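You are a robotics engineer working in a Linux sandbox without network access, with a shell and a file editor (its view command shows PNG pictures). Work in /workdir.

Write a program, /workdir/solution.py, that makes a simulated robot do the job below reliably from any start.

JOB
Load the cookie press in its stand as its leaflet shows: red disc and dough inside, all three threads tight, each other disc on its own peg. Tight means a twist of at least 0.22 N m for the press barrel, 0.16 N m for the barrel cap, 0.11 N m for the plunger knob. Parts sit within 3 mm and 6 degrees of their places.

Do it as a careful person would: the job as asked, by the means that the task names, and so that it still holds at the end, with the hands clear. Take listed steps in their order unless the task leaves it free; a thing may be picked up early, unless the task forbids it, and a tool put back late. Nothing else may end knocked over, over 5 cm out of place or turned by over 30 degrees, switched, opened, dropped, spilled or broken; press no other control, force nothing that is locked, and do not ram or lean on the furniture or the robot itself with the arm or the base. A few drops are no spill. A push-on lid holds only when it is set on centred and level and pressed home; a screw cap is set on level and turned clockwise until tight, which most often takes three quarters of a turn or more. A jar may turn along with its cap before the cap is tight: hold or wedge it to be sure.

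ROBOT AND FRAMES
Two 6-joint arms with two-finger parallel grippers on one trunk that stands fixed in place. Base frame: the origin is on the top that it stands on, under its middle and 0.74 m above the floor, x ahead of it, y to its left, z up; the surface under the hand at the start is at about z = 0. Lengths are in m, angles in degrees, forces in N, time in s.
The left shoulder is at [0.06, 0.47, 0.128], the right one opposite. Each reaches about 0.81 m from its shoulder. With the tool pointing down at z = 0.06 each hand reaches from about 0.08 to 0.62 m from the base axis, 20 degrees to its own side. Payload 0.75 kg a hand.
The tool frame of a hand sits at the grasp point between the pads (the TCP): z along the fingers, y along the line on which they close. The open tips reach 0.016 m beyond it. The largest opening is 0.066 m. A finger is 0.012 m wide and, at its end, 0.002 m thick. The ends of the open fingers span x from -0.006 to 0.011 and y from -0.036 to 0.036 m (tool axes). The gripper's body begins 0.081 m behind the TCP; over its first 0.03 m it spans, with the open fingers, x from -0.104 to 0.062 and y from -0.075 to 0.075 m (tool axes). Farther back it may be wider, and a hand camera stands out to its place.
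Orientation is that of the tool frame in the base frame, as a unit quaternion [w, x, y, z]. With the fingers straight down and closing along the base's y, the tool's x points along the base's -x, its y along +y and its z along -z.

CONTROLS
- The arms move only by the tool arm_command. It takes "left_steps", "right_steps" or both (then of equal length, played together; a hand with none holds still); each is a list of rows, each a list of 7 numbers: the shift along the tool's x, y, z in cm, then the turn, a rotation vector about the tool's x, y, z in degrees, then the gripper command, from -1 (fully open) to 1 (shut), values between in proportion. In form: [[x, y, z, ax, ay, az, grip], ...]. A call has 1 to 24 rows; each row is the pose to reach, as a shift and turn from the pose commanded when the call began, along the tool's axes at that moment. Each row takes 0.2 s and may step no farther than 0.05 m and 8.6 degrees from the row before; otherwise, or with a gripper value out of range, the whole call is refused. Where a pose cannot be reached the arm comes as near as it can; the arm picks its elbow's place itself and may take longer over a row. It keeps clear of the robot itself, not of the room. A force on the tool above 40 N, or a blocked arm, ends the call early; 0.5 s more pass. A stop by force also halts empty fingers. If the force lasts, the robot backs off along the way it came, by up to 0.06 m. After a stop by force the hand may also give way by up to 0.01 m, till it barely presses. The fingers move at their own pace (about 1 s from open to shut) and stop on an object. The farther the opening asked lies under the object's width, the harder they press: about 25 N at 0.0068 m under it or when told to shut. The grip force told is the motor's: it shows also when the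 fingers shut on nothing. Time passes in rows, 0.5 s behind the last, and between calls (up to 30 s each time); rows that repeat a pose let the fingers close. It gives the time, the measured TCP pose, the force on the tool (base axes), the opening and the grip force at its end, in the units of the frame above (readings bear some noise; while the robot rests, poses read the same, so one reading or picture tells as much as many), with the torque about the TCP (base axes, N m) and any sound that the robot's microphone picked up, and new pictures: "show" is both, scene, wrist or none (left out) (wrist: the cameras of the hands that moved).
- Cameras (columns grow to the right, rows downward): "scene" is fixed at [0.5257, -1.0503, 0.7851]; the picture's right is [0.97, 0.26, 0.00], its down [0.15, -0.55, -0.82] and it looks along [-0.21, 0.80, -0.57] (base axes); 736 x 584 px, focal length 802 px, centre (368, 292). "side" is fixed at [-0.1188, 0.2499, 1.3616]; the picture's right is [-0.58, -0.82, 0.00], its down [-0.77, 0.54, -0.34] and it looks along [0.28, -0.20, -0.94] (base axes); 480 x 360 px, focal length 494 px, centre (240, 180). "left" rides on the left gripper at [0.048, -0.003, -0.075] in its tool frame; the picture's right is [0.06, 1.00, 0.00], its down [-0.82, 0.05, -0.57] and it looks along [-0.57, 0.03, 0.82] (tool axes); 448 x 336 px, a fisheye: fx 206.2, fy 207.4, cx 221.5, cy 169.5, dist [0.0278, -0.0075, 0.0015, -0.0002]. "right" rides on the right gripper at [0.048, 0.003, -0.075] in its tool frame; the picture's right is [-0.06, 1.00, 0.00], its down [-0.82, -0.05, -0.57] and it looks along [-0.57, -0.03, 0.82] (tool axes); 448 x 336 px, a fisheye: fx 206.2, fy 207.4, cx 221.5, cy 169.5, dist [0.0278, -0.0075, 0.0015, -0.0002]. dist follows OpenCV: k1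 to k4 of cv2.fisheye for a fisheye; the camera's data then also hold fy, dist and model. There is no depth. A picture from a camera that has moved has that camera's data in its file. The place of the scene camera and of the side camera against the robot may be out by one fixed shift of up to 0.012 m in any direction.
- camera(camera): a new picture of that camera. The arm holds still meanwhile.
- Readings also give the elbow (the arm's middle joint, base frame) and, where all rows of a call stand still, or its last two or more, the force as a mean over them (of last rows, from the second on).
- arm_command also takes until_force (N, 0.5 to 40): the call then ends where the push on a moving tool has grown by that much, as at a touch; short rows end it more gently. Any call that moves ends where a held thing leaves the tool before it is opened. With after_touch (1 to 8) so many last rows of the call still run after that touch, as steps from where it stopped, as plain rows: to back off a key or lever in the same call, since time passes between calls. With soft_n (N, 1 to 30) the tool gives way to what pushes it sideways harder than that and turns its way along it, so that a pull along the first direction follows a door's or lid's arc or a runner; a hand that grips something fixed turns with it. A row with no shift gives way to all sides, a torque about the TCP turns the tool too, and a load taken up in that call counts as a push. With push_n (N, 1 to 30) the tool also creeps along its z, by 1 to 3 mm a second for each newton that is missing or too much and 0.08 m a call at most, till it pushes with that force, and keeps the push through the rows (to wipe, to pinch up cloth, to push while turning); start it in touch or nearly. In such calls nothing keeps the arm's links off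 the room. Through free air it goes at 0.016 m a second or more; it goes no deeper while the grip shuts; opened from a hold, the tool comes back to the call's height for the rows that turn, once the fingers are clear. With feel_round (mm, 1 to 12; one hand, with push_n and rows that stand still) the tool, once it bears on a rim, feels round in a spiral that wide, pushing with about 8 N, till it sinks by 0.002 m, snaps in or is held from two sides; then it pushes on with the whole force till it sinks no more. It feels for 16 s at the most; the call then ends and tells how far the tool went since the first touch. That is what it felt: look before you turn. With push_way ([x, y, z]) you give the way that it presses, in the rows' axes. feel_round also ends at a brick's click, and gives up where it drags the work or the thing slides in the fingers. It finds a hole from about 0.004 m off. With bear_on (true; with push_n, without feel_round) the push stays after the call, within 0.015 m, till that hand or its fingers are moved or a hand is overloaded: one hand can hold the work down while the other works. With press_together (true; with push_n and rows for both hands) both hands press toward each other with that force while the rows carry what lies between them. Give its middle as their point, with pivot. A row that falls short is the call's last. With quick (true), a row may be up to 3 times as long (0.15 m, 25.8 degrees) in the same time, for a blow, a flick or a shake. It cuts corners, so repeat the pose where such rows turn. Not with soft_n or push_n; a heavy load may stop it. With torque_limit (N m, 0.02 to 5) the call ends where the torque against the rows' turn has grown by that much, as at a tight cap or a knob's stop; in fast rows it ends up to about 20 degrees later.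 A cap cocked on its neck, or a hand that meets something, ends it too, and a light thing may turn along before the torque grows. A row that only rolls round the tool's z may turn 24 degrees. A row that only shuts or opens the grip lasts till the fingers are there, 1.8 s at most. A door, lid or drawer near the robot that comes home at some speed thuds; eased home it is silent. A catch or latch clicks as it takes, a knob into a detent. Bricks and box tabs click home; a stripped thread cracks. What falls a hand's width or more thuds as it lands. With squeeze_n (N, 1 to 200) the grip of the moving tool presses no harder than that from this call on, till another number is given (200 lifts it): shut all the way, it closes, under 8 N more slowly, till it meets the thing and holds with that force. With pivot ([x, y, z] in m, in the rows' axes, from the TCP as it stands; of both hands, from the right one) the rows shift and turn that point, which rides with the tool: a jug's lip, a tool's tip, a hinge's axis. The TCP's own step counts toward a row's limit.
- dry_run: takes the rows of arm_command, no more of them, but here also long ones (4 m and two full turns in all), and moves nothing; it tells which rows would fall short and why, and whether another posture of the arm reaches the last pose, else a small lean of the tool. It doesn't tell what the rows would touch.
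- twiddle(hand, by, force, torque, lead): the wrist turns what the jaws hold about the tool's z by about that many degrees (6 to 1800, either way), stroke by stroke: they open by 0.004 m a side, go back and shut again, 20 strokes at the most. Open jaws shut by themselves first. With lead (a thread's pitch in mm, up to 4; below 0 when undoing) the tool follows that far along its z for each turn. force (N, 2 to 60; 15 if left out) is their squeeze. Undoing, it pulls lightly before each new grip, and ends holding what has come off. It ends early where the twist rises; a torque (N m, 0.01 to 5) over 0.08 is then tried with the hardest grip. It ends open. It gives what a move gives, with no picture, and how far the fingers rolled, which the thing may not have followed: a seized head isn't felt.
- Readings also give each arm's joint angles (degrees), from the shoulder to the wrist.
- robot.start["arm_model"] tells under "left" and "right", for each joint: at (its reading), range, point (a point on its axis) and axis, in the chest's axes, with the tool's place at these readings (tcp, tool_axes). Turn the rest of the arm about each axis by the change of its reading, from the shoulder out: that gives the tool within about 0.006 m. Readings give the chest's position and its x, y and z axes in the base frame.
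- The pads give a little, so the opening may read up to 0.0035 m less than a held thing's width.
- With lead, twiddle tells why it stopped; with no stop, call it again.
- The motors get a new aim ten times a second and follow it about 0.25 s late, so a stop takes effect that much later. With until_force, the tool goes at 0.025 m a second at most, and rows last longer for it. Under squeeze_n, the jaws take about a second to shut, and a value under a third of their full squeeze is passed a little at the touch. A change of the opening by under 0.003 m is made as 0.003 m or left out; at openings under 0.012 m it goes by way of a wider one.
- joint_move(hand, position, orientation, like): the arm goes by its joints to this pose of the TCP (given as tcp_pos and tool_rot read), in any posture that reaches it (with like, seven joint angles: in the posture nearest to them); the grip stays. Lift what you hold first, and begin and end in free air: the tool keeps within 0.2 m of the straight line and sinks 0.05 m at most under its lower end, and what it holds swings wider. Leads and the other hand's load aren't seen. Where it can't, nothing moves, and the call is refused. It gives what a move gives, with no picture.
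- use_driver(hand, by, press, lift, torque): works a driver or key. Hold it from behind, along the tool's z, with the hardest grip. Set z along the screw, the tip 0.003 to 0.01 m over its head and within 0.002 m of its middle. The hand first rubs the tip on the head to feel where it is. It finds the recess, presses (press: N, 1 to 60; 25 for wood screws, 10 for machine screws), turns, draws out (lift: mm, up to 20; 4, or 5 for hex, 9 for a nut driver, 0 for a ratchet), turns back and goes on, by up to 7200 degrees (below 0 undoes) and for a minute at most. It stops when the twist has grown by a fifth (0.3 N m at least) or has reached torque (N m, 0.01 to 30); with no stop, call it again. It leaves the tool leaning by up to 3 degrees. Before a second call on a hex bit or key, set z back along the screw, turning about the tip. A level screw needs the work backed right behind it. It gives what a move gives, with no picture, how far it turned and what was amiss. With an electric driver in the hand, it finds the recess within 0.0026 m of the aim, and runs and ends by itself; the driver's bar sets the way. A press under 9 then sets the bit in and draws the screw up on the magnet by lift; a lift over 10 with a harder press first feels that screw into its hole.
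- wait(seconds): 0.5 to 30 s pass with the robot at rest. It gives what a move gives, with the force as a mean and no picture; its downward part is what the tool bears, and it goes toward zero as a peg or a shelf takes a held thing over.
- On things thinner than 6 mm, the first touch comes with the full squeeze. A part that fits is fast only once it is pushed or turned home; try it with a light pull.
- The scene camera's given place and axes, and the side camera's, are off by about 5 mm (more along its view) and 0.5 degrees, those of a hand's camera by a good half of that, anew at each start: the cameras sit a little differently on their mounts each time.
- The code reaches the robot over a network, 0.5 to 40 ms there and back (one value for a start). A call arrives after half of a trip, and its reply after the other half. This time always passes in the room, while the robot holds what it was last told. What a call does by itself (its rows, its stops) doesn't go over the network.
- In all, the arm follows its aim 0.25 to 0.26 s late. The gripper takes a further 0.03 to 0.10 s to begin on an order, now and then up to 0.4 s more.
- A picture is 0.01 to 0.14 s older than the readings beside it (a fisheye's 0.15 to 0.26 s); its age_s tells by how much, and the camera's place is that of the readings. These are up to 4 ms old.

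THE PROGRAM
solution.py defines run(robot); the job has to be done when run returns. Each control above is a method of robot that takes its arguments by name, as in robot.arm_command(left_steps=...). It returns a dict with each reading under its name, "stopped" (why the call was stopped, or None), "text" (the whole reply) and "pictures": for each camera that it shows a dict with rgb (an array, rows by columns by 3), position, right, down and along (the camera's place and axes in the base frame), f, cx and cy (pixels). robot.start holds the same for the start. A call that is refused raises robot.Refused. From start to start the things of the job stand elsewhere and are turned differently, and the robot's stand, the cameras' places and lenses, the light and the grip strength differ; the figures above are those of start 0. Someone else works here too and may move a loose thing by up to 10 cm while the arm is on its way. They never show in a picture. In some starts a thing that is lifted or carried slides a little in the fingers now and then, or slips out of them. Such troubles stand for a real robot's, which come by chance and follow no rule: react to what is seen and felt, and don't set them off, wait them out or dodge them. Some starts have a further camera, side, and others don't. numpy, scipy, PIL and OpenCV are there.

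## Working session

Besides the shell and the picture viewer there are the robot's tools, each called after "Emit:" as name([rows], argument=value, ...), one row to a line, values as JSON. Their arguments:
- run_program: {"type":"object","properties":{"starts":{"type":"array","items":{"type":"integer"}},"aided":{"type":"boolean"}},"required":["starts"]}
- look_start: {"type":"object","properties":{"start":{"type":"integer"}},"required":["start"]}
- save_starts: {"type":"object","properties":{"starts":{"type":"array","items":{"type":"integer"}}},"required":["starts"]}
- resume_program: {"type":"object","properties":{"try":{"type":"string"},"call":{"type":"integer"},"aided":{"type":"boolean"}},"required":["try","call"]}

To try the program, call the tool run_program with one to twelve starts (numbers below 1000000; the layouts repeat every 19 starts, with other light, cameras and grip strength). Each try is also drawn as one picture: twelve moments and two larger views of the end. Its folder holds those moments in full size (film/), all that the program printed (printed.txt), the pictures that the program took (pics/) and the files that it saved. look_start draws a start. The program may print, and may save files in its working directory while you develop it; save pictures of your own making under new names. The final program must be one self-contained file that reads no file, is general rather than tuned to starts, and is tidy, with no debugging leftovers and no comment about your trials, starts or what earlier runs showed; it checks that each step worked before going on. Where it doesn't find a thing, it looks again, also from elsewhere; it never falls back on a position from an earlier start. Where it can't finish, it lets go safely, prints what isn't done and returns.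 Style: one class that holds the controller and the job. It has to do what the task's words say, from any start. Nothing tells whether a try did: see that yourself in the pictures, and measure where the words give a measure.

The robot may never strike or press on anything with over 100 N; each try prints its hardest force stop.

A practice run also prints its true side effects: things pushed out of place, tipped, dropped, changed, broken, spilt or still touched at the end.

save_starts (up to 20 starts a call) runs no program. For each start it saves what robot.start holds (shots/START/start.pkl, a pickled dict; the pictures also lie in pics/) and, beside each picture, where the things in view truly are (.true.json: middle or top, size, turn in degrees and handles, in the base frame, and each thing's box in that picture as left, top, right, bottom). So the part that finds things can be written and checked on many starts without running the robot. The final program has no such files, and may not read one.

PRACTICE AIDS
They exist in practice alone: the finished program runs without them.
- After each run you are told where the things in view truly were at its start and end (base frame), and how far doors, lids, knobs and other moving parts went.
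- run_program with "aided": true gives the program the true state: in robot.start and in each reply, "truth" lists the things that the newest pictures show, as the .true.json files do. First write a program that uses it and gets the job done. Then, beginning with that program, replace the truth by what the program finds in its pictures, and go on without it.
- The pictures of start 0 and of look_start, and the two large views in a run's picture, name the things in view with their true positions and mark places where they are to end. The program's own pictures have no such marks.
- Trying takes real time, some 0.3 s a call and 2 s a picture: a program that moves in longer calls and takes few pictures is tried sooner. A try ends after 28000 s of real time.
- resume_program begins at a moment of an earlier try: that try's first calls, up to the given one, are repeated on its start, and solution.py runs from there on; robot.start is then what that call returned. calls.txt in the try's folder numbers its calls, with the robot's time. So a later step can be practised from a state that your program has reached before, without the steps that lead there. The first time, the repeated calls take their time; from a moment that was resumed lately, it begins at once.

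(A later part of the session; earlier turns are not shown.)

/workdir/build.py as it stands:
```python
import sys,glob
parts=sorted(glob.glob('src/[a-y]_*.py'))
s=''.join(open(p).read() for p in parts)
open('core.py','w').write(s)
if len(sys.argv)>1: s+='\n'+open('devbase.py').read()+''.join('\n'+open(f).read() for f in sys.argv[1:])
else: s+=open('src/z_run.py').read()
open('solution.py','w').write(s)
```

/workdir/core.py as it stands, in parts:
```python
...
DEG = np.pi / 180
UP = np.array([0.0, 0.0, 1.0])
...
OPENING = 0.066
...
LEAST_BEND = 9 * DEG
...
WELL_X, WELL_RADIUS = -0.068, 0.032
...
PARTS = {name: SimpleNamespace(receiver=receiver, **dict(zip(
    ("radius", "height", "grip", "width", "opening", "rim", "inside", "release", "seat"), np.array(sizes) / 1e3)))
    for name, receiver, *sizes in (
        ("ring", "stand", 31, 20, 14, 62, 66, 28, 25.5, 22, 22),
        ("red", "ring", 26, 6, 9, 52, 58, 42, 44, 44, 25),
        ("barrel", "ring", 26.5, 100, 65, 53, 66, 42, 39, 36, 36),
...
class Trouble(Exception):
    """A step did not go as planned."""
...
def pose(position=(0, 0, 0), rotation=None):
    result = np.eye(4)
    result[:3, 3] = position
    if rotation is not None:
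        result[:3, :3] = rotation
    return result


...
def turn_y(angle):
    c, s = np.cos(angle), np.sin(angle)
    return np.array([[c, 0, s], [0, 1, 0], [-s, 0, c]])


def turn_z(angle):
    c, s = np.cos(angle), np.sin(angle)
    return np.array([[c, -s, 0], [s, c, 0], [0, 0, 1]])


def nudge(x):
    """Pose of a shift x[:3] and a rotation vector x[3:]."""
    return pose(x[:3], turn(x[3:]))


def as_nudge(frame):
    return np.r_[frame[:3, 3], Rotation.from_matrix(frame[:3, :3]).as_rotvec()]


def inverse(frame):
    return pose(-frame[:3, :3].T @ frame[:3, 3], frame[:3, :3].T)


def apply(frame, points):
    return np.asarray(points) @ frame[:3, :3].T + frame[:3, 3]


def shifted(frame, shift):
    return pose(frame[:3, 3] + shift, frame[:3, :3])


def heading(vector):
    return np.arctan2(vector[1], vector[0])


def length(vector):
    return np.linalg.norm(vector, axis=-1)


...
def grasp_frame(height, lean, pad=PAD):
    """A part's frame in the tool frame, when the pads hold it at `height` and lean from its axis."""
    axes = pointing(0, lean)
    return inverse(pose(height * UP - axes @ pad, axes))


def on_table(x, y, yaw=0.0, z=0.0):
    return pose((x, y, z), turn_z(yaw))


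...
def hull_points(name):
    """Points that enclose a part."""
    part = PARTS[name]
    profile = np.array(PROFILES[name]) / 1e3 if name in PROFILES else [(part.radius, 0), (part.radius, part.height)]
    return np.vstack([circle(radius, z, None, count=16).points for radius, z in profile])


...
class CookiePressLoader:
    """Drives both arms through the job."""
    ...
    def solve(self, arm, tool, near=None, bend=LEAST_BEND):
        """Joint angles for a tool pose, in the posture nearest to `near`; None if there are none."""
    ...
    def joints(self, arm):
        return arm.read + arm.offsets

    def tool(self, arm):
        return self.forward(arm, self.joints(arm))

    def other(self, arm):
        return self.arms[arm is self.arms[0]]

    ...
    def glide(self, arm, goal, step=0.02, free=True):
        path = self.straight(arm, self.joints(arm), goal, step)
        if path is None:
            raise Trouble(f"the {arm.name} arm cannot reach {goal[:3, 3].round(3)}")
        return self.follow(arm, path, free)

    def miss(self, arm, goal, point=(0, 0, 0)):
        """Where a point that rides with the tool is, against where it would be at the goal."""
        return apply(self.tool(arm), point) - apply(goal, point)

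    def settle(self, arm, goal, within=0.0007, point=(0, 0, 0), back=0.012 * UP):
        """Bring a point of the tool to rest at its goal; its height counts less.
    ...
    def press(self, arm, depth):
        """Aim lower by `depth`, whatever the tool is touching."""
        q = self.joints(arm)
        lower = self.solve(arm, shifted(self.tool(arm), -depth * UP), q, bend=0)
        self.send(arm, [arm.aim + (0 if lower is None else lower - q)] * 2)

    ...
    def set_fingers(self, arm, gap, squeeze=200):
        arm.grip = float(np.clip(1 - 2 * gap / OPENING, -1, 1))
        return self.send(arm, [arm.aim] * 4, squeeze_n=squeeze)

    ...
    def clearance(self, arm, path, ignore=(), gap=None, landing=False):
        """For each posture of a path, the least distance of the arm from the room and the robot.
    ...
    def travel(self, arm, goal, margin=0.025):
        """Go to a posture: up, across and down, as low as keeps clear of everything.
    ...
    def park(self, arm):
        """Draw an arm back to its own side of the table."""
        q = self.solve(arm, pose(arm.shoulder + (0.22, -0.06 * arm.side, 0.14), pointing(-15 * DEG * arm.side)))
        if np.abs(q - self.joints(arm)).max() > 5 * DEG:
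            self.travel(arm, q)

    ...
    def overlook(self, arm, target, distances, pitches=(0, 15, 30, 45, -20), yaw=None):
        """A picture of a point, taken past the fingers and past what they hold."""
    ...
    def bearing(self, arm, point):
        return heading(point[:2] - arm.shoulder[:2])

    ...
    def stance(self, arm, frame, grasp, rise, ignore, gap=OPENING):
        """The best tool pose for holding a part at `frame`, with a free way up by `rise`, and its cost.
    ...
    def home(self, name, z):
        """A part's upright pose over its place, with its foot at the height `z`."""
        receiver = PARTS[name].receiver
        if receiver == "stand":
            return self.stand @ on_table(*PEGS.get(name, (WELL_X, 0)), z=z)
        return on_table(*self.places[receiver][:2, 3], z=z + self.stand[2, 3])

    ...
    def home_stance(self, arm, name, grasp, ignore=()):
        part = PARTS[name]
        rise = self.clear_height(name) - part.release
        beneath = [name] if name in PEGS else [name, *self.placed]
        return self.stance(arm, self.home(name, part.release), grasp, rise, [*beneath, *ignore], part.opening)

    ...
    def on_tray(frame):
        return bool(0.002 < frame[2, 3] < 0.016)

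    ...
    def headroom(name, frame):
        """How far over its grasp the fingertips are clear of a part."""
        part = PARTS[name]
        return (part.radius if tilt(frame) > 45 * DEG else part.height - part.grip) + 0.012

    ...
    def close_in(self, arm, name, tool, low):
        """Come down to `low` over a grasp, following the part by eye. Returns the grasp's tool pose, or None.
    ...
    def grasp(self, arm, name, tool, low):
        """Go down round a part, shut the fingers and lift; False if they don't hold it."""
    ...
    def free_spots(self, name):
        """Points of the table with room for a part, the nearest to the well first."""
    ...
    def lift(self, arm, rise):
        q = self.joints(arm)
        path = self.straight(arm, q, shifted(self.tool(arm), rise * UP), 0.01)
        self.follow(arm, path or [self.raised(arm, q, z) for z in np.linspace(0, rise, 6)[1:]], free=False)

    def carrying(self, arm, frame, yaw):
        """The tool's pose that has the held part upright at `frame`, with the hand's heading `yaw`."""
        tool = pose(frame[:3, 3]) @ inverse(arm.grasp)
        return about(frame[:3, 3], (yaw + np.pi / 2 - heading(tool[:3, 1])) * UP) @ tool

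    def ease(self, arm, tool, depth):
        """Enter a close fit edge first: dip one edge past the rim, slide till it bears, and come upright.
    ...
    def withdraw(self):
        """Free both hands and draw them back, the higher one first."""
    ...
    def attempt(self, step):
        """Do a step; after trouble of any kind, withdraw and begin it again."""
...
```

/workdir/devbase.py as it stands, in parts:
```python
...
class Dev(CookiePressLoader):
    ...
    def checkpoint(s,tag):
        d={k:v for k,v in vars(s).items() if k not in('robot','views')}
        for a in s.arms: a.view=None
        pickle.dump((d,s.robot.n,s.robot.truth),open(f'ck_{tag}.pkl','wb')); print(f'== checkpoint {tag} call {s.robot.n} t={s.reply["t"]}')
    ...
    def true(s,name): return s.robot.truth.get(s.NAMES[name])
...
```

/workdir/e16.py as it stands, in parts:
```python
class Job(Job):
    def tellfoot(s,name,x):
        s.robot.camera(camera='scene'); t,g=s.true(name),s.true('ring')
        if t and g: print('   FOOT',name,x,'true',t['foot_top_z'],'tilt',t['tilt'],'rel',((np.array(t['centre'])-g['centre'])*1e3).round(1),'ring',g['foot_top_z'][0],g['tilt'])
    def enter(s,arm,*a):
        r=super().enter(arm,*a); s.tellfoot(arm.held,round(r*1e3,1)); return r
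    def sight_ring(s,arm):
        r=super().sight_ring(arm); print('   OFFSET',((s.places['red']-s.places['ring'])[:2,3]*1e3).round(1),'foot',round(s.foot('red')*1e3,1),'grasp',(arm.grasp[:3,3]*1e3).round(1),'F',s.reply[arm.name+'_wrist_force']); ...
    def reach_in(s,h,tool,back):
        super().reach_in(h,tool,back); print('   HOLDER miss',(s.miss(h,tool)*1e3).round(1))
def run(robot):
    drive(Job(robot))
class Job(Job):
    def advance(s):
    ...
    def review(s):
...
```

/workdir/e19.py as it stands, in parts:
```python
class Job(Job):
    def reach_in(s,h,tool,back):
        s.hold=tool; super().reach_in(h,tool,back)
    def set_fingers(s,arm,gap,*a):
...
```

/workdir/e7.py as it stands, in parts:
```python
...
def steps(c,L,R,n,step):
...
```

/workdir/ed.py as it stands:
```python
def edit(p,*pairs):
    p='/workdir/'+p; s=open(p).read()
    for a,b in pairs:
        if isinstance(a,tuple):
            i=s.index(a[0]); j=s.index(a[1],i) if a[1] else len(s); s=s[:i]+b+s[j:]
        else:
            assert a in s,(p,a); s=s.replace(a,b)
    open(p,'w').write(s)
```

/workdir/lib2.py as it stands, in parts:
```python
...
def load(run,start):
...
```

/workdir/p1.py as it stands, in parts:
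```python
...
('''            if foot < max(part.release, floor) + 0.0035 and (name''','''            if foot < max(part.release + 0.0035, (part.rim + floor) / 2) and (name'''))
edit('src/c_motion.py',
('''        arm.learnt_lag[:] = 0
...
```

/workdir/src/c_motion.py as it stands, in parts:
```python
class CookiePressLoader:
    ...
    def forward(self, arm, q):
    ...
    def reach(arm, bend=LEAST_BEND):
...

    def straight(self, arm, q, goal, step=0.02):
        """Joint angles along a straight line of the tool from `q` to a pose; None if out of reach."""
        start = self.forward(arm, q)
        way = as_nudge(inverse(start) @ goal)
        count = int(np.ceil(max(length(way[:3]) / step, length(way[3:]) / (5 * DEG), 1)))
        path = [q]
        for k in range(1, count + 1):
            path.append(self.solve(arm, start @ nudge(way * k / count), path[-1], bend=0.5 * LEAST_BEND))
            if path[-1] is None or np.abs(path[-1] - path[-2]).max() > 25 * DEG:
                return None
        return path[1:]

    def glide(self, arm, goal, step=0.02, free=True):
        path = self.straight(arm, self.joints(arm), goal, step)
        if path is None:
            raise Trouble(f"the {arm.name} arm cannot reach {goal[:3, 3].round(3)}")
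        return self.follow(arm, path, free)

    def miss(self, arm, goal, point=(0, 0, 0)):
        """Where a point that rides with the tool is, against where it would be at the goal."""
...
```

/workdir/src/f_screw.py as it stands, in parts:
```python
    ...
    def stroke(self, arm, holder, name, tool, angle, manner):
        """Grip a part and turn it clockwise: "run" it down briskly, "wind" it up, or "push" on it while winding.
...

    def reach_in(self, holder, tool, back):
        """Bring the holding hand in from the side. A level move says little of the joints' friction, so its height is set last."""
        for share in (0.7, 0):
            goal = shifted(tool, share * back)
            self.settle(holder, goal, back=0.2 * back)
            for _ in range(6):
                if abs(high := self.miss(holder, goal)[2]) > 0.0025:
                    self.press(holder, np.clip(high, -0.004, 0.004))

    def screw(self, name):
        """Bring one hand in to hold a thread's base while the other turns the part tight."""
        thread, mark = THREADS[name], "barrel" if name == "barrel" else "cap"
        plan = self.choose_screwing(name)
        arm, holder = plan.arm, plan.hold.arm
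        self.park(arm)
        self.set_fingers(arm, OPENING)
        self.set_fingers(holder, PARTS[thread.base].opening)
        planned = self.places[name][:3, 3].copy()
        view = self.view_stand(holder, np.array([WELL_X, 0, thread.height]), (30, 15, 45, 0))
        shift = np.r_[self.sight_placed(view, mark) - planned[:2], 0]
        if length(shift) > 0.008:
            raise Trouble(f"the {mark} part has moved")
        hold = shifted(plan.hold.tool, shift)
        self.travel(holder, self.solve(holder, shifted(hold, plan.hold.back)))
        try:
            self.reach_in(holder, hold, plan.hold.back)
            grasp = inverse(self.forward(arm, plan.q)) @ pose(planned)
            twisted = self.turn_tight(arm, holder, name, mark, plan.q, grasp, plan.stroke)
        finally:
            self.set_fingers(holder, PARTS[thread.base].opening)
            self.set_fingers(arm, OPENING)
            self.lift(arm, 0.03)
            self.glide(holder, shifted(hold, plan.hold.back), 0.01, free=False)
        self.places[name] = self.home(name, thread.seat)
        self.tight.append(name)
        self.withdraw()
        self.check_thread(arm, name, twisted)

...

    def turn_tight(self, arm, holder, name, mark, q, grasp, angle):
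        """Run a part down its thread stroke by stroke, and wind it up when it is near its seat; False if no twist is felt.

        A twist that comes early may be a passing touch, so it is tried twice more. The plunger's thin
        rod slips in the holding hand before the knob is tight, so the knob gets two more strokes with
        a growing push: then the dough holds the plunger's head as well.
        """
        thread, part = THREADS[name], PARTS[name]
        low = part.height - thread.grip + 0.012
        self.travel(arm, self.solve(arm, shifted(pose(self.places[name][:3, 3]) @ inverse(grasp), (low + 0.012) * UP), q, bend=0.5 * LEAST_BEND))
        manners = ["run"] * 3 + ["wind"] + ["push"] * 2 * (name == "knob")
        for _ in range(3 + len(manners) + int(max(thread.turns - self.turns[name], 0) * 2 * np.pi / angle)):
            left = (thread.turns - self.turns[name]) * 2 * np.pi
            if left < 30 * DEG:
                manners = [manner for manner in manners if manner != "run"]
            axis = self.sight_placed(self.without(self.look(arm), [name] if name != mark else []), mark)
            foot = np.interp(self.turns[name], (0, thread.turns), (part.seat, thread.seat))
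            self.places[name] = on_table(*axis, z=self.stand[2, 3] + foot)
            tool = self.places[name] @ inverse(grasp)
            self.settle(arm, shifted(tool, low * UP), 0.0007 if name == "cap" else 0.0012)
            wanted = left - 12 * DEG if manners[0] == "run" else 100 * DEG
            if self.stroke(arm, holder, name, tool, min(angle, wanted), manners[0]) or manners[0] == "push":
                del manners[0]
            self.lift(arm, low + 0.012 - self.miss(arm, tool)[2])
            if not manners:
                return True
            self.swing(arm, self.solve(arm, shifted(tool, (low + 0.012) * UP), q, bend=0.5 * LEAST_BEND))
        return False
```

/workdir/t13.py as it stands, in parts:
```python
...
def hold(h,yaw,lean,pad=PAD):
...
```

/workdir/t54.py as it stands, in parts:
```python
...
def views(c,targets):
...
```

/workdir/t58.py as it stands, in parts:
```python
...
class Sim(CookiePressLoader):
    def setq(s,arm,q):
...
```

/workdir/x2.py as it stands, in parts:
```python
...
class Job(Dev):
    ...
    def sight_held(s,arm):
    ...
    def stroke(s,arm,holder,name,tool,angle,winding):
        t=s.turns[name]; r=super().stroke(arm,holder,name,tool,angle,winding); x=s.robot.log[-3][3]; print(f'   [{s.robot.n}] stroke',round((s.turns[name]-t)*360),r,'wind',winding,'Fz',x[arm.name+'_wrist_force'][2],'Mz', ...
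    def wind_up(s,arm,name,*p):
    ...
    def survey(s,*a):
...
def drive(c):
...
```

View /workdir/v/a.png

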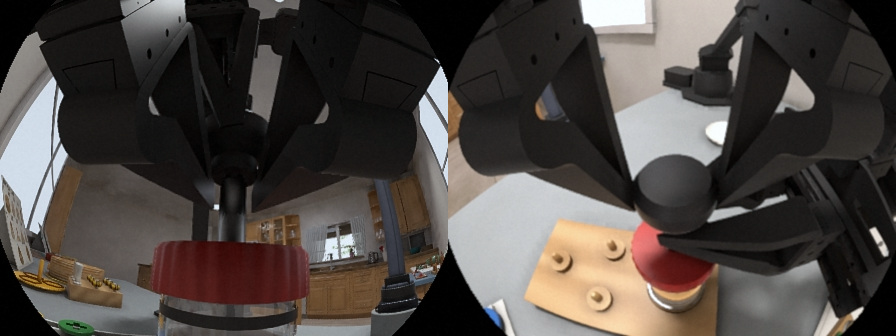

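```bash
cd /workdir && python3 - <<'E'
from ed import edit
edit('src/f_screw.py',
(("    def reach_in(","    def screw(self"),'''    def trim_height(self, arm, goal):
        """Aim a resting hand higher or lower if it is off a pose's height; its joints creep as their friction gives."""
        if abs(high := self.miss(arm, goal)[2]) > 0.0025:
            self.press(arm, np.clip(high, -0.004, 0.004))

    def reach_in(self, hold):
        """Bring the holding hand in from the side. A level move says little of the joints' friction, so its height is set last."""
        for share in (0.7, 0):
            goal = shifted(hold.tool, share * hold.back)
            self.settle(hold.arm, goal, back=0.2 * hold.back)
            for _ in range(6):
                self.trim_height(hold.arm, goal)

'''),
("        arm, holder = plan.arm, plan.hold.arm\n","        arm, hold, holder = plan.arm, plan.hold, plan.hold.arm\n"),
("""        hold = shifted(plan.hold.tool, shift)
        self.travel(holder, self.solve(holder, shifted(hold, plan.hold.back)))
        try:
            self.reach_in(holder, hold, plan.hold.back)
""","""        hold.tool = shifted(hold.tool, shift)
        self.travel(holder, self.solve(holder, shifted(hold.tool, hold.back)))
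        try:
            self.reach_in(hold)
"""),
("self.turn_tight(arm, holder, name, mark,","self.turn_tight(arm, hold, name, mark,"),
("self.glide(holder, shifted(hold, plan.hold.back), 0.01, free=False)","self.glide(holder, shifted(hold.tool, hold.back), 0.01, free=False)"),
("def turn_tight(self, arm, holder, name","def turn_tight(self, arm, hold, name"),
("""            wanted = left - 12 * DEG if manners[0] == "run" else 100 * DEG
            if self.stroke(arm, holder, name,""","""            self.trim_height(hold.arm, hold.tool)
            wanted = left - 12 * DEG if manners[0] == "run" else 100 * DEG
            if self.stroke(arm, hold.arm, name,"""))
edit('x2.py',("""    def reach_in(s,h,tool,back):
        super().reach_in(h,tool,back); print('   HOLDER miss',(s.miss(h,tool)*1e3).round(1))""","""    def reach_in(s,h):
        s.hold=h.tool; super().reach_in(h); print('   HOLDER miss',(s.miss(h.arm,h.tool)*1e3).round(1))"""),
("x[holder.name+'_gripper_force'],end='')","x[holder.name+'_gripper_force'],'hold',(s.miss(holder,s.hold)*1e3).round(),end='')"))
E
python3 build.py && cat t59.py | head -60
```

```text
from t58 import *
from t57 import why
def trav(s,arm,goal,margin=0.025):
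    try: CookiePressLoader.travel(s,arm,goal,margin)
    except Trouble as e:
        if goal is not None and not getattr(s,'shown',0)>1:
            s.shown=getattr(s,'shown',0)+1
            print(' ',e,'held',arm.held,'from',sys._getframe(1).f_code.co_name)
            for q in (s.joints(arm),goal):
                print('   ',(q/DEG).round(),s.forward(arm,q)[:3,3].round(3),[why(s,arm,s.raised(arm,q,z)) for z in(0,.025,.05,.075,.1,.15)])
            o=s.other(arm); print('    other',(s.joints(o)/DEG).round(),s.tool(o)[:3,3].round(3))
        raise
Sim.travel=trav
if __name__=='__main__':
  for seed in eval(sys.argv[2]):
    for i in eval(sys.argv[1]): go(i,seed)Traceback (most recent call last):
  File "<stdin>", line 34, in <module>
  File "/workdir/ed.py", line 7, in edit
    assert a in s,(p,a); s=s.replace(a,b)
           ^^^^^^
AssertionError: ('/workdir/x2.py', "    def reach_in(s,h,tool,back):\n        super().reach_in(h,tool,back); print('   HOLDER miss',(s.miss(h,tool)*1e3).round(1))")
```

```bash
cd /workdir && python3 - <<'E'
from ed import edit
edit('e16.py',("""    def reach_in(s,h,tool,back):
        super().reach_in(h,tool,back); print('   HOLDER miss',(s.miss(h,tool)*1e3).round(1))""","""    def reach_in(s,h):
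        s.hold=h.tool; super().reach_in(h); print('   HOLDER miss',(s.miss(h.arm,h.tool)*1e3).round(1))"""))
edit('x2.py',("x[holder.name+'_gripper_force'],end='')","x[holder.name+'_gripper_force'],'hold',(s.miss(holder,s.hold)*1e3).round(),end='')"))
E
cat t58.py; cat > t81.py <<'E'
from lib2 import *
def state(path):
    s=CookiePressLoader.__new__(CookiePressLoader); d,n,truth=pickle.load(open(path,'rb')); vars(s).update(d); return s
if __name__=='__main__':
  for st in (114,113,115,121):
    s=state(f'runs/085_start{st}/ck_red.pkl'); print(st)
    for arm in s.arms:
      for lean in (75,65):
        g=grasp_frame(.065,lean*DEG); b=s.home_stance(arm,'barrel',g,['arm'])
        print(arm.name,lean,round(b.cost,2),None if np.isinf(b.cost) else (b.q/DEG).round())
        if st==114 and arm.name=='left' and lean==75:
          for spin in np.arange(0,360,15):
            T=s.home('barrel',.036)@on_table(0,0,spin*DEG)@inverse(g); q=[s.solve(arm,shifted(T,z*UP)) for z in (0,.031)]
            if all(x is not None for x in q): print('   ',spin,(q[0]/DEG).round(),(q[1]/DEG).round(),s.clearance(arm,q,['barrel','arm',*s.placed],OPENING,True).round(3))
E
python3 t81.py
```

```text
# kinematic-only rehearsal of the whole job
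from lib2 import *
import t22, time, core
class Sim(CookiePressLoader):
    def setq(s,arm,q):
        arm.read=np.array(q)-arm.offsets; arm.aim=arm.read
        if arm.held: s.places[arm.held]=s.tool(arm)@arm.grasp
    def follow(s,arm,path,free=True,**o):
        if len(path): s.setq(arm,path[-1])
    def swing(s,arm,q,splits=2):
        if q is None: raise Trouble('swing out of reach')
        s.setq(arm,q)
    def press(s,arm,d): pass
    def set_fingers(s,arm,gap,squeeze=200):
        if gap>0: arm.gap=gap; return
        f=sys._getframe(1).f_locals; n=f['name']
        if f.get('holder') is arm: n=THREADS[n].base
        arm.gap=PARTS[n].width-0.001
    def look(s,arm): arm.view=SimpleNamespace(arm=arm); return arm.view
    def without(s,v,n): return v
    def sight(s,v,n,d): return s.places[n].copy()
    def sight_held(s,arm): pass
    def sight_rod(s,arm): return s.places['plunger'][:3,3].copy()
    def stand_has_moved(s,arm): return False
    def track_stand(s,v): return True
    def shows_seated(s,v,n): return True
    def knob_has_caught(s,arm): return True
    def wind_up(s,arm,name,path,p): s.follow(arm,path[:5]); return True
    def barrel_has_caught(s,arm):
        w=s.other(arm); s.view_stand(w,np.array([WELL_X,0,0.06]),(30,15,45,0)); s.park(w)
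        return s.barrel_end_known or s.rng.random()<0.5
    def search(s,arm,name): pass
def make(i,seed):
    c=t22.make(i); c.__class__=Sim; c.rng=rng=np.random.default_rng(seed*100+i)
    if seed:
        for _ in range(200):
            d=rng.uniform(-.1,.1,2)
            if length(d)>.1: continue
            F=shifted(c.stand,np.r_[d,0])
            ok=all(length(np.maximum(np.abs(apply(inverse(F),middle(n,P))[:2])-STAND_HALF,0))>c.extent(n)+(.03 if c.on_tray(P) else .012) for n,P in c.places.items())
            corners=apply(F,[(a*.115,b*.065,0) for a in(-1,1) for b in(-1,1)])
            if ok and apply(inverse(c.leaflet),corners)[:,0].max()<-.01 and length(np.maximum(np.abs(apply(inverse(F),np.zeros(3))[:2])-STAND_HALF,0))>.07: c.stand=F; break
    discs=[F[:2,3] for n,F in c.places.items() if n!='dough' and c.on_tray(F)]
    if len(discs)>1: c.rails=np.linalg.svd(discs-np.mean(discs,axis=0))[2][0]
    return c
def go(i,seed):
    c=make(i,seed); t0=time.time(); msgs=[]
    for a in c.arms: a.calibrated=True
    while c.steps_left():
        st=c.steps_left()[0]
        for k in range(4):
            try: k and c.withdraw(); c.advance(); break
            except Trouble as e:
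                if 'other end' not in str(e):
                    import traceback; tb=traceback.extract_tb(e.__traceback__); msgs.append(f'{st[0]} {st[1]}: {e} @'+'>'.join(f.name for f in tb[2:]))
        else: msgs.append('GAVE UP'); break
    print(i,seed,'well',c.home('ring',0)[:2,3].round(2),f'{time.time()-t0:.0f}s',*(f'\n     {m} x{msgs.count(m)}' for m in dict.fromkeys(msgs)),flush=True); return c
if __name__=='__main__':
    for seed in eval(sys.argv[2]):
        for i in eval(sys.argv[1]): go(i,seed)
114
left 75 0.32 [-67.  25. 110.  16. -31. -11.]
    0 [ -89.   52.   58.   76.   84. -110.] [ -89.   50.   57.   76.   85. -106.] [0.01 0.03]
    210 [-50.  65.  33. -74.  98. 100.] [-50.  63.  30. -74.  99.  96.] [0.04 0.07]
    225 [-50.  49.  64. -78.  80. 112.] [-50.  47.  63. -77.  81. 108.] [0.04 0.07]
    240 [-51.  40.  83. -88.  64. 119.] [-51.  37.  82. -86.  65. 115.] [0.05 0.07]
    255 [-54.  33.  96.  76. -50. -51.] [-54.  29.  96.  80. -49. -57.] [0.04 0.07]
    270 [-60.  28. 106.  52. -38. -36.] [-60.  24. 105.  57. -36. -43.] [0.04 0.06]
    285 [-67.  25. 110.  16. -31. -11.] [-67.  21. 109.  18. -27. -14.] [0.03 0.05]
    300 [-74.  26. 109. -26. -32.  19.] [-74.  22. 108. -30. -28.  24.] [0.01 0.04]
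    315 [-81.  29. 104. -59. -41.  41.] [-81.  25. 103. -64. -39.  47.] [0.01 0.04]
    330 [-86.  34.  93. -81. -54.  54.] [-86.  31.  92. -84. -53.  59.] [0.01 0.04]
    345 [ -88.   42.   78.   85.   68. -117.] [ -88.   39.   77.   83.   69. -113.] [0.01 0.04]
left 65 1.38 [ -88.   50.   56.   66.   82. -104.]
right 75 0.08 [ 63.   6. 145.   4. -46.  -2.]
right 65 0.77 [ 63.   0. 141.   6. -26.  -4.]
113
left 75 0.05 [-62.   3. 149.  -2. -47.   1.]
left 65 0.67 [-62.  -2. 145.  -3. -27.   2.]
right 75 0.98 [ 61.  30. 102. -51. -36.  37.]
right 65 1.35 [ 89.  55.  46. -66.  84. 100.]
115
left 75 0.03 [-61.  26. 108.  -1. -30.   1.]
left 65 1.34 [-79.  58.  40.  65.  90. -99.]
right 75 0.87 [ 42.  18. 125. -47. -45.  28.]
right 65 1.23 [ 44.  14. 121. -62. -32.  44.]
121
left 75 0.21 [-51.  23. 115. -10. -33.   7.]
left 65 1.33 [-57.  22. 107. -66. -27.  51.]
right 75 0.66 [ 50.  31.  99. -21. -27.  17.]
right 65 1.33 [ 36.  59.  38.  66.  81. -94.]
```

```bash
cd /workdir && cat > t82.py <<'E'
from t81 import *
from t58 import Sim
s=state('runs/085_start114/ck_red.pkl'); s.__class__=Sim
arm=s.arms[0]; print((arm.offsets/DEG).round(1))
def follow(self,arm,path,free=True,**o):
    print(' follow',[(q[3:]/DEG).round().astype(int).tolist() for q in path]); self.setq(arm,path[-1])
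Sim.follow=follow
for lean in (75,71,68):
    arm.held='barrel'; arm.grasp=grasp_frame(.065,lean*DEG)
    b=s.home_stance(arm,'barrel',arm.grasp); yaw=heading(b.tool[:3,1])-np.pi/2
    s.setq(arm,s.solve(arm,s.carrying(arm,s.home('barrel',.054),yaw))); print(lean,round(b.cost,2),(s.joints(arm)/DEG).round())
    try: s.ease(arm,s.carrying(arm,s.home('barrel',.042),yaw),.014)
    except Trouble as e: print(e)
E
python3 t82.py
```

```text
[-0.2  0.2 -0.1  0.3  0.3 -1.5]
75 0.78 [-67.  23. 110.  17. -29. -13.]
 follow [[22, -21, -18], [31, -14, -27], [55, -9, -51], [55, -9, -51], [52, -9, -48], [49, -9, -45], [46, -10, -42]]
 follow [[44, -10, -40], [43, -10, -39], [41, -11, -37], [40, -11, -36], [40, -11, -36], [40, -11, -36], [40, -11, -36], [40, -11, -36], [28, -16, -24], [22, -21, -17], [18, -26, -14], [16, -32, -11], [15, -32, -11], [15, -32, -11], [15, -32, -11], [15, -32, -11]]
71 1.13 [-60.  24. 104.  62. -32. -48.]
 follow [[73, -28, -59], [88, -26, -73], [104, -25, -90], [104, -25, -90], [103, -25, -88], [101, -24, -87], [100, -24, -85]]
 follow [[99, -24, -85], [98, -24, -84], [97, -24, -83], [97, -24, -82], [97, -24, -82], [97, -24, -82], [97, -24, -82], [97, -24, -82], [85, -25, -70], [74, -27, -59], [65, -30, -50], [58, -34, -43], [58, -34, -42], [58, -34, -42], [57, -34, -42], [57, -34, -41]]
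68 1.28 [-60.  24. 102.  70. -29. -55.]
 follow [[83, -26, -68], [99, -25, -84], [115, -25, -101], [115, -25, -101], [114, -25, -100], [113, -25, -98], [112, -25, -97]]
 follow [[111, -25, -96], [110, -24, -95], [109, -24, -94], [108, -24, -93], [108, -24, -94], [109, -24, -94], [109, -24, -94], [109, -24, -94], [96, -24, -81], [84, -25, -69], [73, -28, -58], [65, -31, -49], [64, -31, -49], [64, -31, -48], [64, -31, -48], [63, -31, -48]]
```

```bash
cd /workdir && python3 - <<'E'
from ed import edit
edit('src/c_motion.py',(("    def straight(","    def glide("),'''    def straight(self, arm, q, goal, step=0.02):
        """Joint angles along a straight line of the tool from `q` to a pose; None if out of reach.

        A wrist that is nearly stretched turns its joints fast, and needs finer steps.
        """
        start = self.forward(arm, q)
        way = as_nudge(inverse(start) @ goal)
        fewest = int(np.ceil(max(length(way[:3]) / step, length(way[3:]) / (5 * DEG), 1)))
        for count in (fewest, 4 * fewest):
            path = [q]
            for k in range(1, count + 1):
                path.append(self.solve(arm, start @ nudge(way * k / count), path[-1], bend=0.5 * LEAST_BEND))
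                if path[-1] is None or np.abs(path[-1] - path[-2]).max() > 25 * DEG:
                    break
            else:
                return path[1:]
        return None

'''))
E
python3 build.py; python3 - <<'E'
import cv2
im=cv2.imread('runs/084_start113/film.png'); cv2.imwrite('v/a.png',im[:400])
E
awk '{printf "%s:%s ", $1, substr($4,1,1)} NR>=480{exit}' runs/084_start113/calls.txt | cut -d' ' -f230-480
```

```text
230:a 231:a 232:j 233:j 234:w 235:c 236:j 237:j 238:w 239:c 240:a 241:a 242:j 243:a 244:a 245:a 246:w 247:c 248:a 249:a 250:a 251:j 252:j 253:j 254:w 255:c 256:a 257:j 258:a 259:w 260:c 261:w 262:c 263:j 264:w 265:c 266:a 267:j 268:a 269:a 270:w 271:c 272:w 273:c 274:j 275:w 276:c 277:a 278:j 279:a 280:a 281:a 282:w 283:c 284:w 285:c 286:a 287:j 288:w 289:c 290:a 291:j 292:a 293:a 294:w 295:c 296:a 297:a 298:a 299:j 300:j 301:j 302:w 303:c 304:a 305:j 306:a 307:w 308:c 309:w 310:c 311:j 312:w 313:c 314:j 315:w 316:c 317:j 318:w 319:c 320:j 321:w 322:c 323:j 324:w 325:c 326:j 327:w 328:c 329:j 330:w 331:c 332:j 333:w 334:c 335:j 336:j 337:j 338:w 339:c 340:j 341:w 342:c 343:j 344:w 345:c 346:j 347:w 348:c 349:j 350:w 351:c 352:j 353:w 354:c 355:j 356:w 357:c 358:a 359:j 360:a 361:a 362:w 363:c 364:a 365:w 366:c 367:a 368:a 369:a 370:a 371:a 372:w 373:c 374:a 375:j 376:a 377:w 378:c 379:a 380:j 381:j 382:j 383:a 384:a 385:w 386:c 387:a 388:a 389:a 390:a 391:a 392:a 393:w 394:c 395:j 396:w 397:c 398:j 399:a 400:a 401:a 402:j 403:j 404:j 405:j 406:a 407:a 408:a 409:a 410:a 411:a 412:a 413:j 414:j 415:a 416:j 417:j 418:a 419:a 420:w 421:c 422:a 423:w 424:c 425:a 426:a 427:a 428:a 429:a 430:w 431:c 432:a 433:j 434:a 435:w 436:c 437:a 438:j 439:j 440:a 441:a 442:w 443:c 444:a 445:a 446:a 447:a 448:a 449:a 450:a 451:a 452:a 453:w 454:c 455:j 456:w 457:c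 458:j 459:a 460:a 461:a 462:j 463:a 464:w 465:c 466:a 467:a 468:j 469:w 470:c 471:a 472:j 473:a 474:a 475:a 476:a 477:a 478:j 479:w 480:c
```

View /workdir/v/a.png

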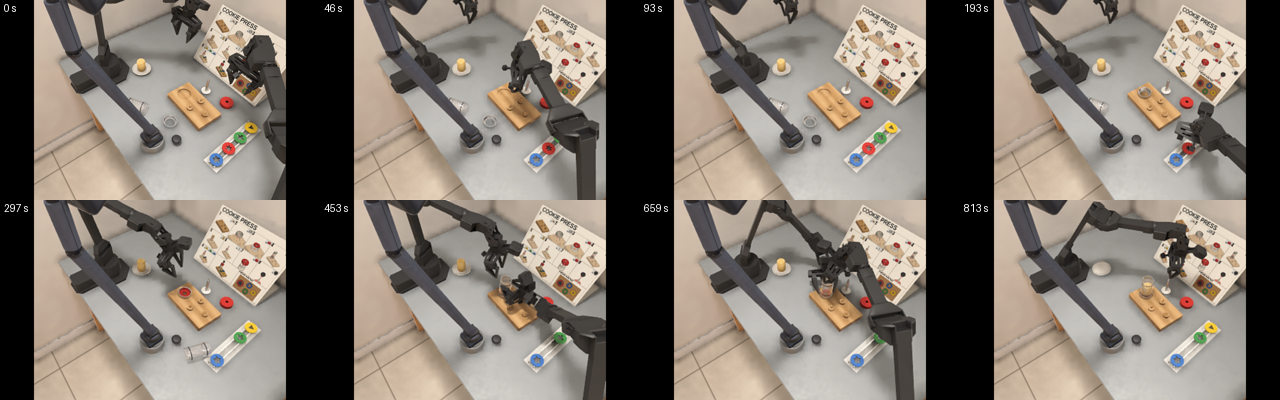

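```bash
cd /workdir && cat > e20.py <<'E'
class Job(Job):
    def truth_frame(s,name):
        t=s.true(name); R=turn_z(t['yaw']*DEG)@turn_y(t['tilt']*DEG)
        return pose(np.array(t['centre'])-R[:,2]*PARTS[name].height/2,R)
    def stage(c,name,angle,where,drop):
        part=PARTS[name]; F=c.places[name]; best=None
        for arm,lean in product(c.arms,(75,65) if name=='barrel' else (45,52,35) if angle>40 else (0,20,40)):
            g=grasp_frame(part.grip,lean*DEG); p=c.stance(arm,F,g,c.headroom(name,F)+0.035,[name,'arm'])
            cost=p.cost+(0 if where is None else 5*length(where[:2]-arm.shoulder[:2]))+(lean==35)
            if np.isfinite(cost) and (best is None or cost<best[0]): best=cost,arm,p.tool
        if best is None: raise Trouble('stage: no pick')
        _,arm,tool=best; low=c.headroom(name,F)
        if c.on_tray(F): c.trays.append(F[:3,3])
        c.park(c.other(arm)); c.set_fingers(arm,OPENING)
        tool=c.close_in(arm,name,tool,low)
        if tool is None or not c.grasp(arm,name,tool,low): raise Trouble('stage: pick failed')
        c.sight_held(arm)
        spots=[where] if where is not None else c.rng.permutation([p for p in c.free_spots(name) if length(p-arm.shoulder)<.55])[:8]
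        R=turn_y(angle*DEG); arm.held=None; plan=None
        for more in (0,.02,.04,.06,.08):
            for spot,yaw in product(spots,c.rng.permutation(np.arange(0,360,40))*DEG):
                z=-(hull_points(name)@R.T)[:,2].min()+drop+more
                G=on_table(*spot[:2],yaw,z)@pose(-(R[:,2]*part.height/2)*(1,1,0),R)
                p=c.stance(arm,G,arm.grasp,0.07,[name,'arm'])
                if p.cost<3.5: plan=p; break
            if plan: break
        arm.held=name
        if not plan: raise Trouble('stage: no put')
        c.travel(arm,c.solve(arm,shifted(plan.tool,0.07*UP))); c.glide(arm,plan.tool,0.01,free=False)
        c.sight_held(arm)
        arm.held=None; c.set_fingers(arm,OPENING); c.lift(arm,0.07); c.robot.wait(seconds=4)
        c.robot.camera(camera='scene'); c.robot.camera(camera=arm.name)
        t=c.true(name); print('STAGED',name,angle,'drop',drop+more,'wanted yaw',round(yaw/DEG),{k:v for k,v in t.items() if k not in('name','box','size')})
        return arm
    def shoot(c,name):
        P=np.array(c.true(name)['centre']); c.places[name]=c.truth_frame(name)
        if P[2]<-0.01: del c.places[name]; return
        arm=min(c.arms,key=lambda a:length(a.shoulder-P)); c.park(c.other(arm))
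        for kind,dist,pitches,aside in (('far',(0.3,0.26,0.34),(0,15,30,45,-20),0),('near',(0.17,0.2,0.24),(15,0,30),-75),('near',(0.17,0.2,0.24),(15,0,30),0),('near',(0.17,0.2,0.24),(15,0,30),75),('near',(0.17,0.2,0.24),(-45,-35,-20,0),0)):
            with suppress(Trouble):
                c.overlook(arm,P,dist,pitches,c.bearing(arm,P)+aside*DEG); c.views[-1]['tag']=name; c.views[-1]['kind']=kind
    def scenario(c,k):
        st=lambda x,y: apply(c.stand,(x,y,0)); r=c.rng.uniform
        near=lambda n,d: c.places[n][:3,3]+np.r_[r(-d,d,2),0]
        return [[('ring',90,None,.003),('cap',140,None,.02),('knob',90,None,.02),('dough',90,None,.01),('plunger',90,None,.02),('barrel',0,None,.003),('blue',10,st(r(-.09,.09),r(-.04,.04)),.08),('green',15,near('green',.025),.06)],
                [('ring',140,None,.02),('cap',90,None,.003),('knob',140,None,.02),('dough',80,near('dough',.01),.03),('plunger',70,None,.04),('yellow',20,st(r(-.09,.09),r(-.04,.04)),.08),('red',25,near('red',.025),.06),('barrel',20,st(WELL_X+r(-.02,.02),r(-.02,.02)),.06)]][k]
    def load_press(c):
        c.attempt(c.calibrate); c.attempt(c.survey); c.checkpoint('survey')
        seed=int(abs(c.robot.start['left_tcp_pos'][0])*1e4); c.rng=np.random.default_rng(seed)
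        for name,angle,where,drop in c.scenario(seed%2):
            try: c.stage(name,angle,where,drop); c.shoot(name)
            except Trouble as e:
                print('Trying',name,e)
                with suppress(Trouble): c.withdraw()
        k=len(c.views); keep=dict(c.places); c.survey(); c.places=keep
        for v in c.views[k:]: v['kind']='survey'
        c.withdraw(); c.checkpoint('messy')
def run(robot):
    drive(Job(robot))
E
python3 build.py x2.py e16.py e20.py && python3 -c "import solution"; python3 - <<'E'
import pickle,glob
for i in range(19):
    try: d=pickle.load(open(f'/workdir/shots/{i}/start.pkl','rb')); print(i,int(abs(d['left_tcp_pos'][0])*1e4)%2,end='; ')
    except Exception as e: print(i,'?',end='; ')
E
```

```text
0 1; 1 0; 2 1; 3 1; 4 1; 5 0; 6 0; 7 0; 8 1; 9 1; 10 1; 11 1; 12 0; 13 1; 14 0; 15 1; 16 0; 17 0; 18 0; 
```

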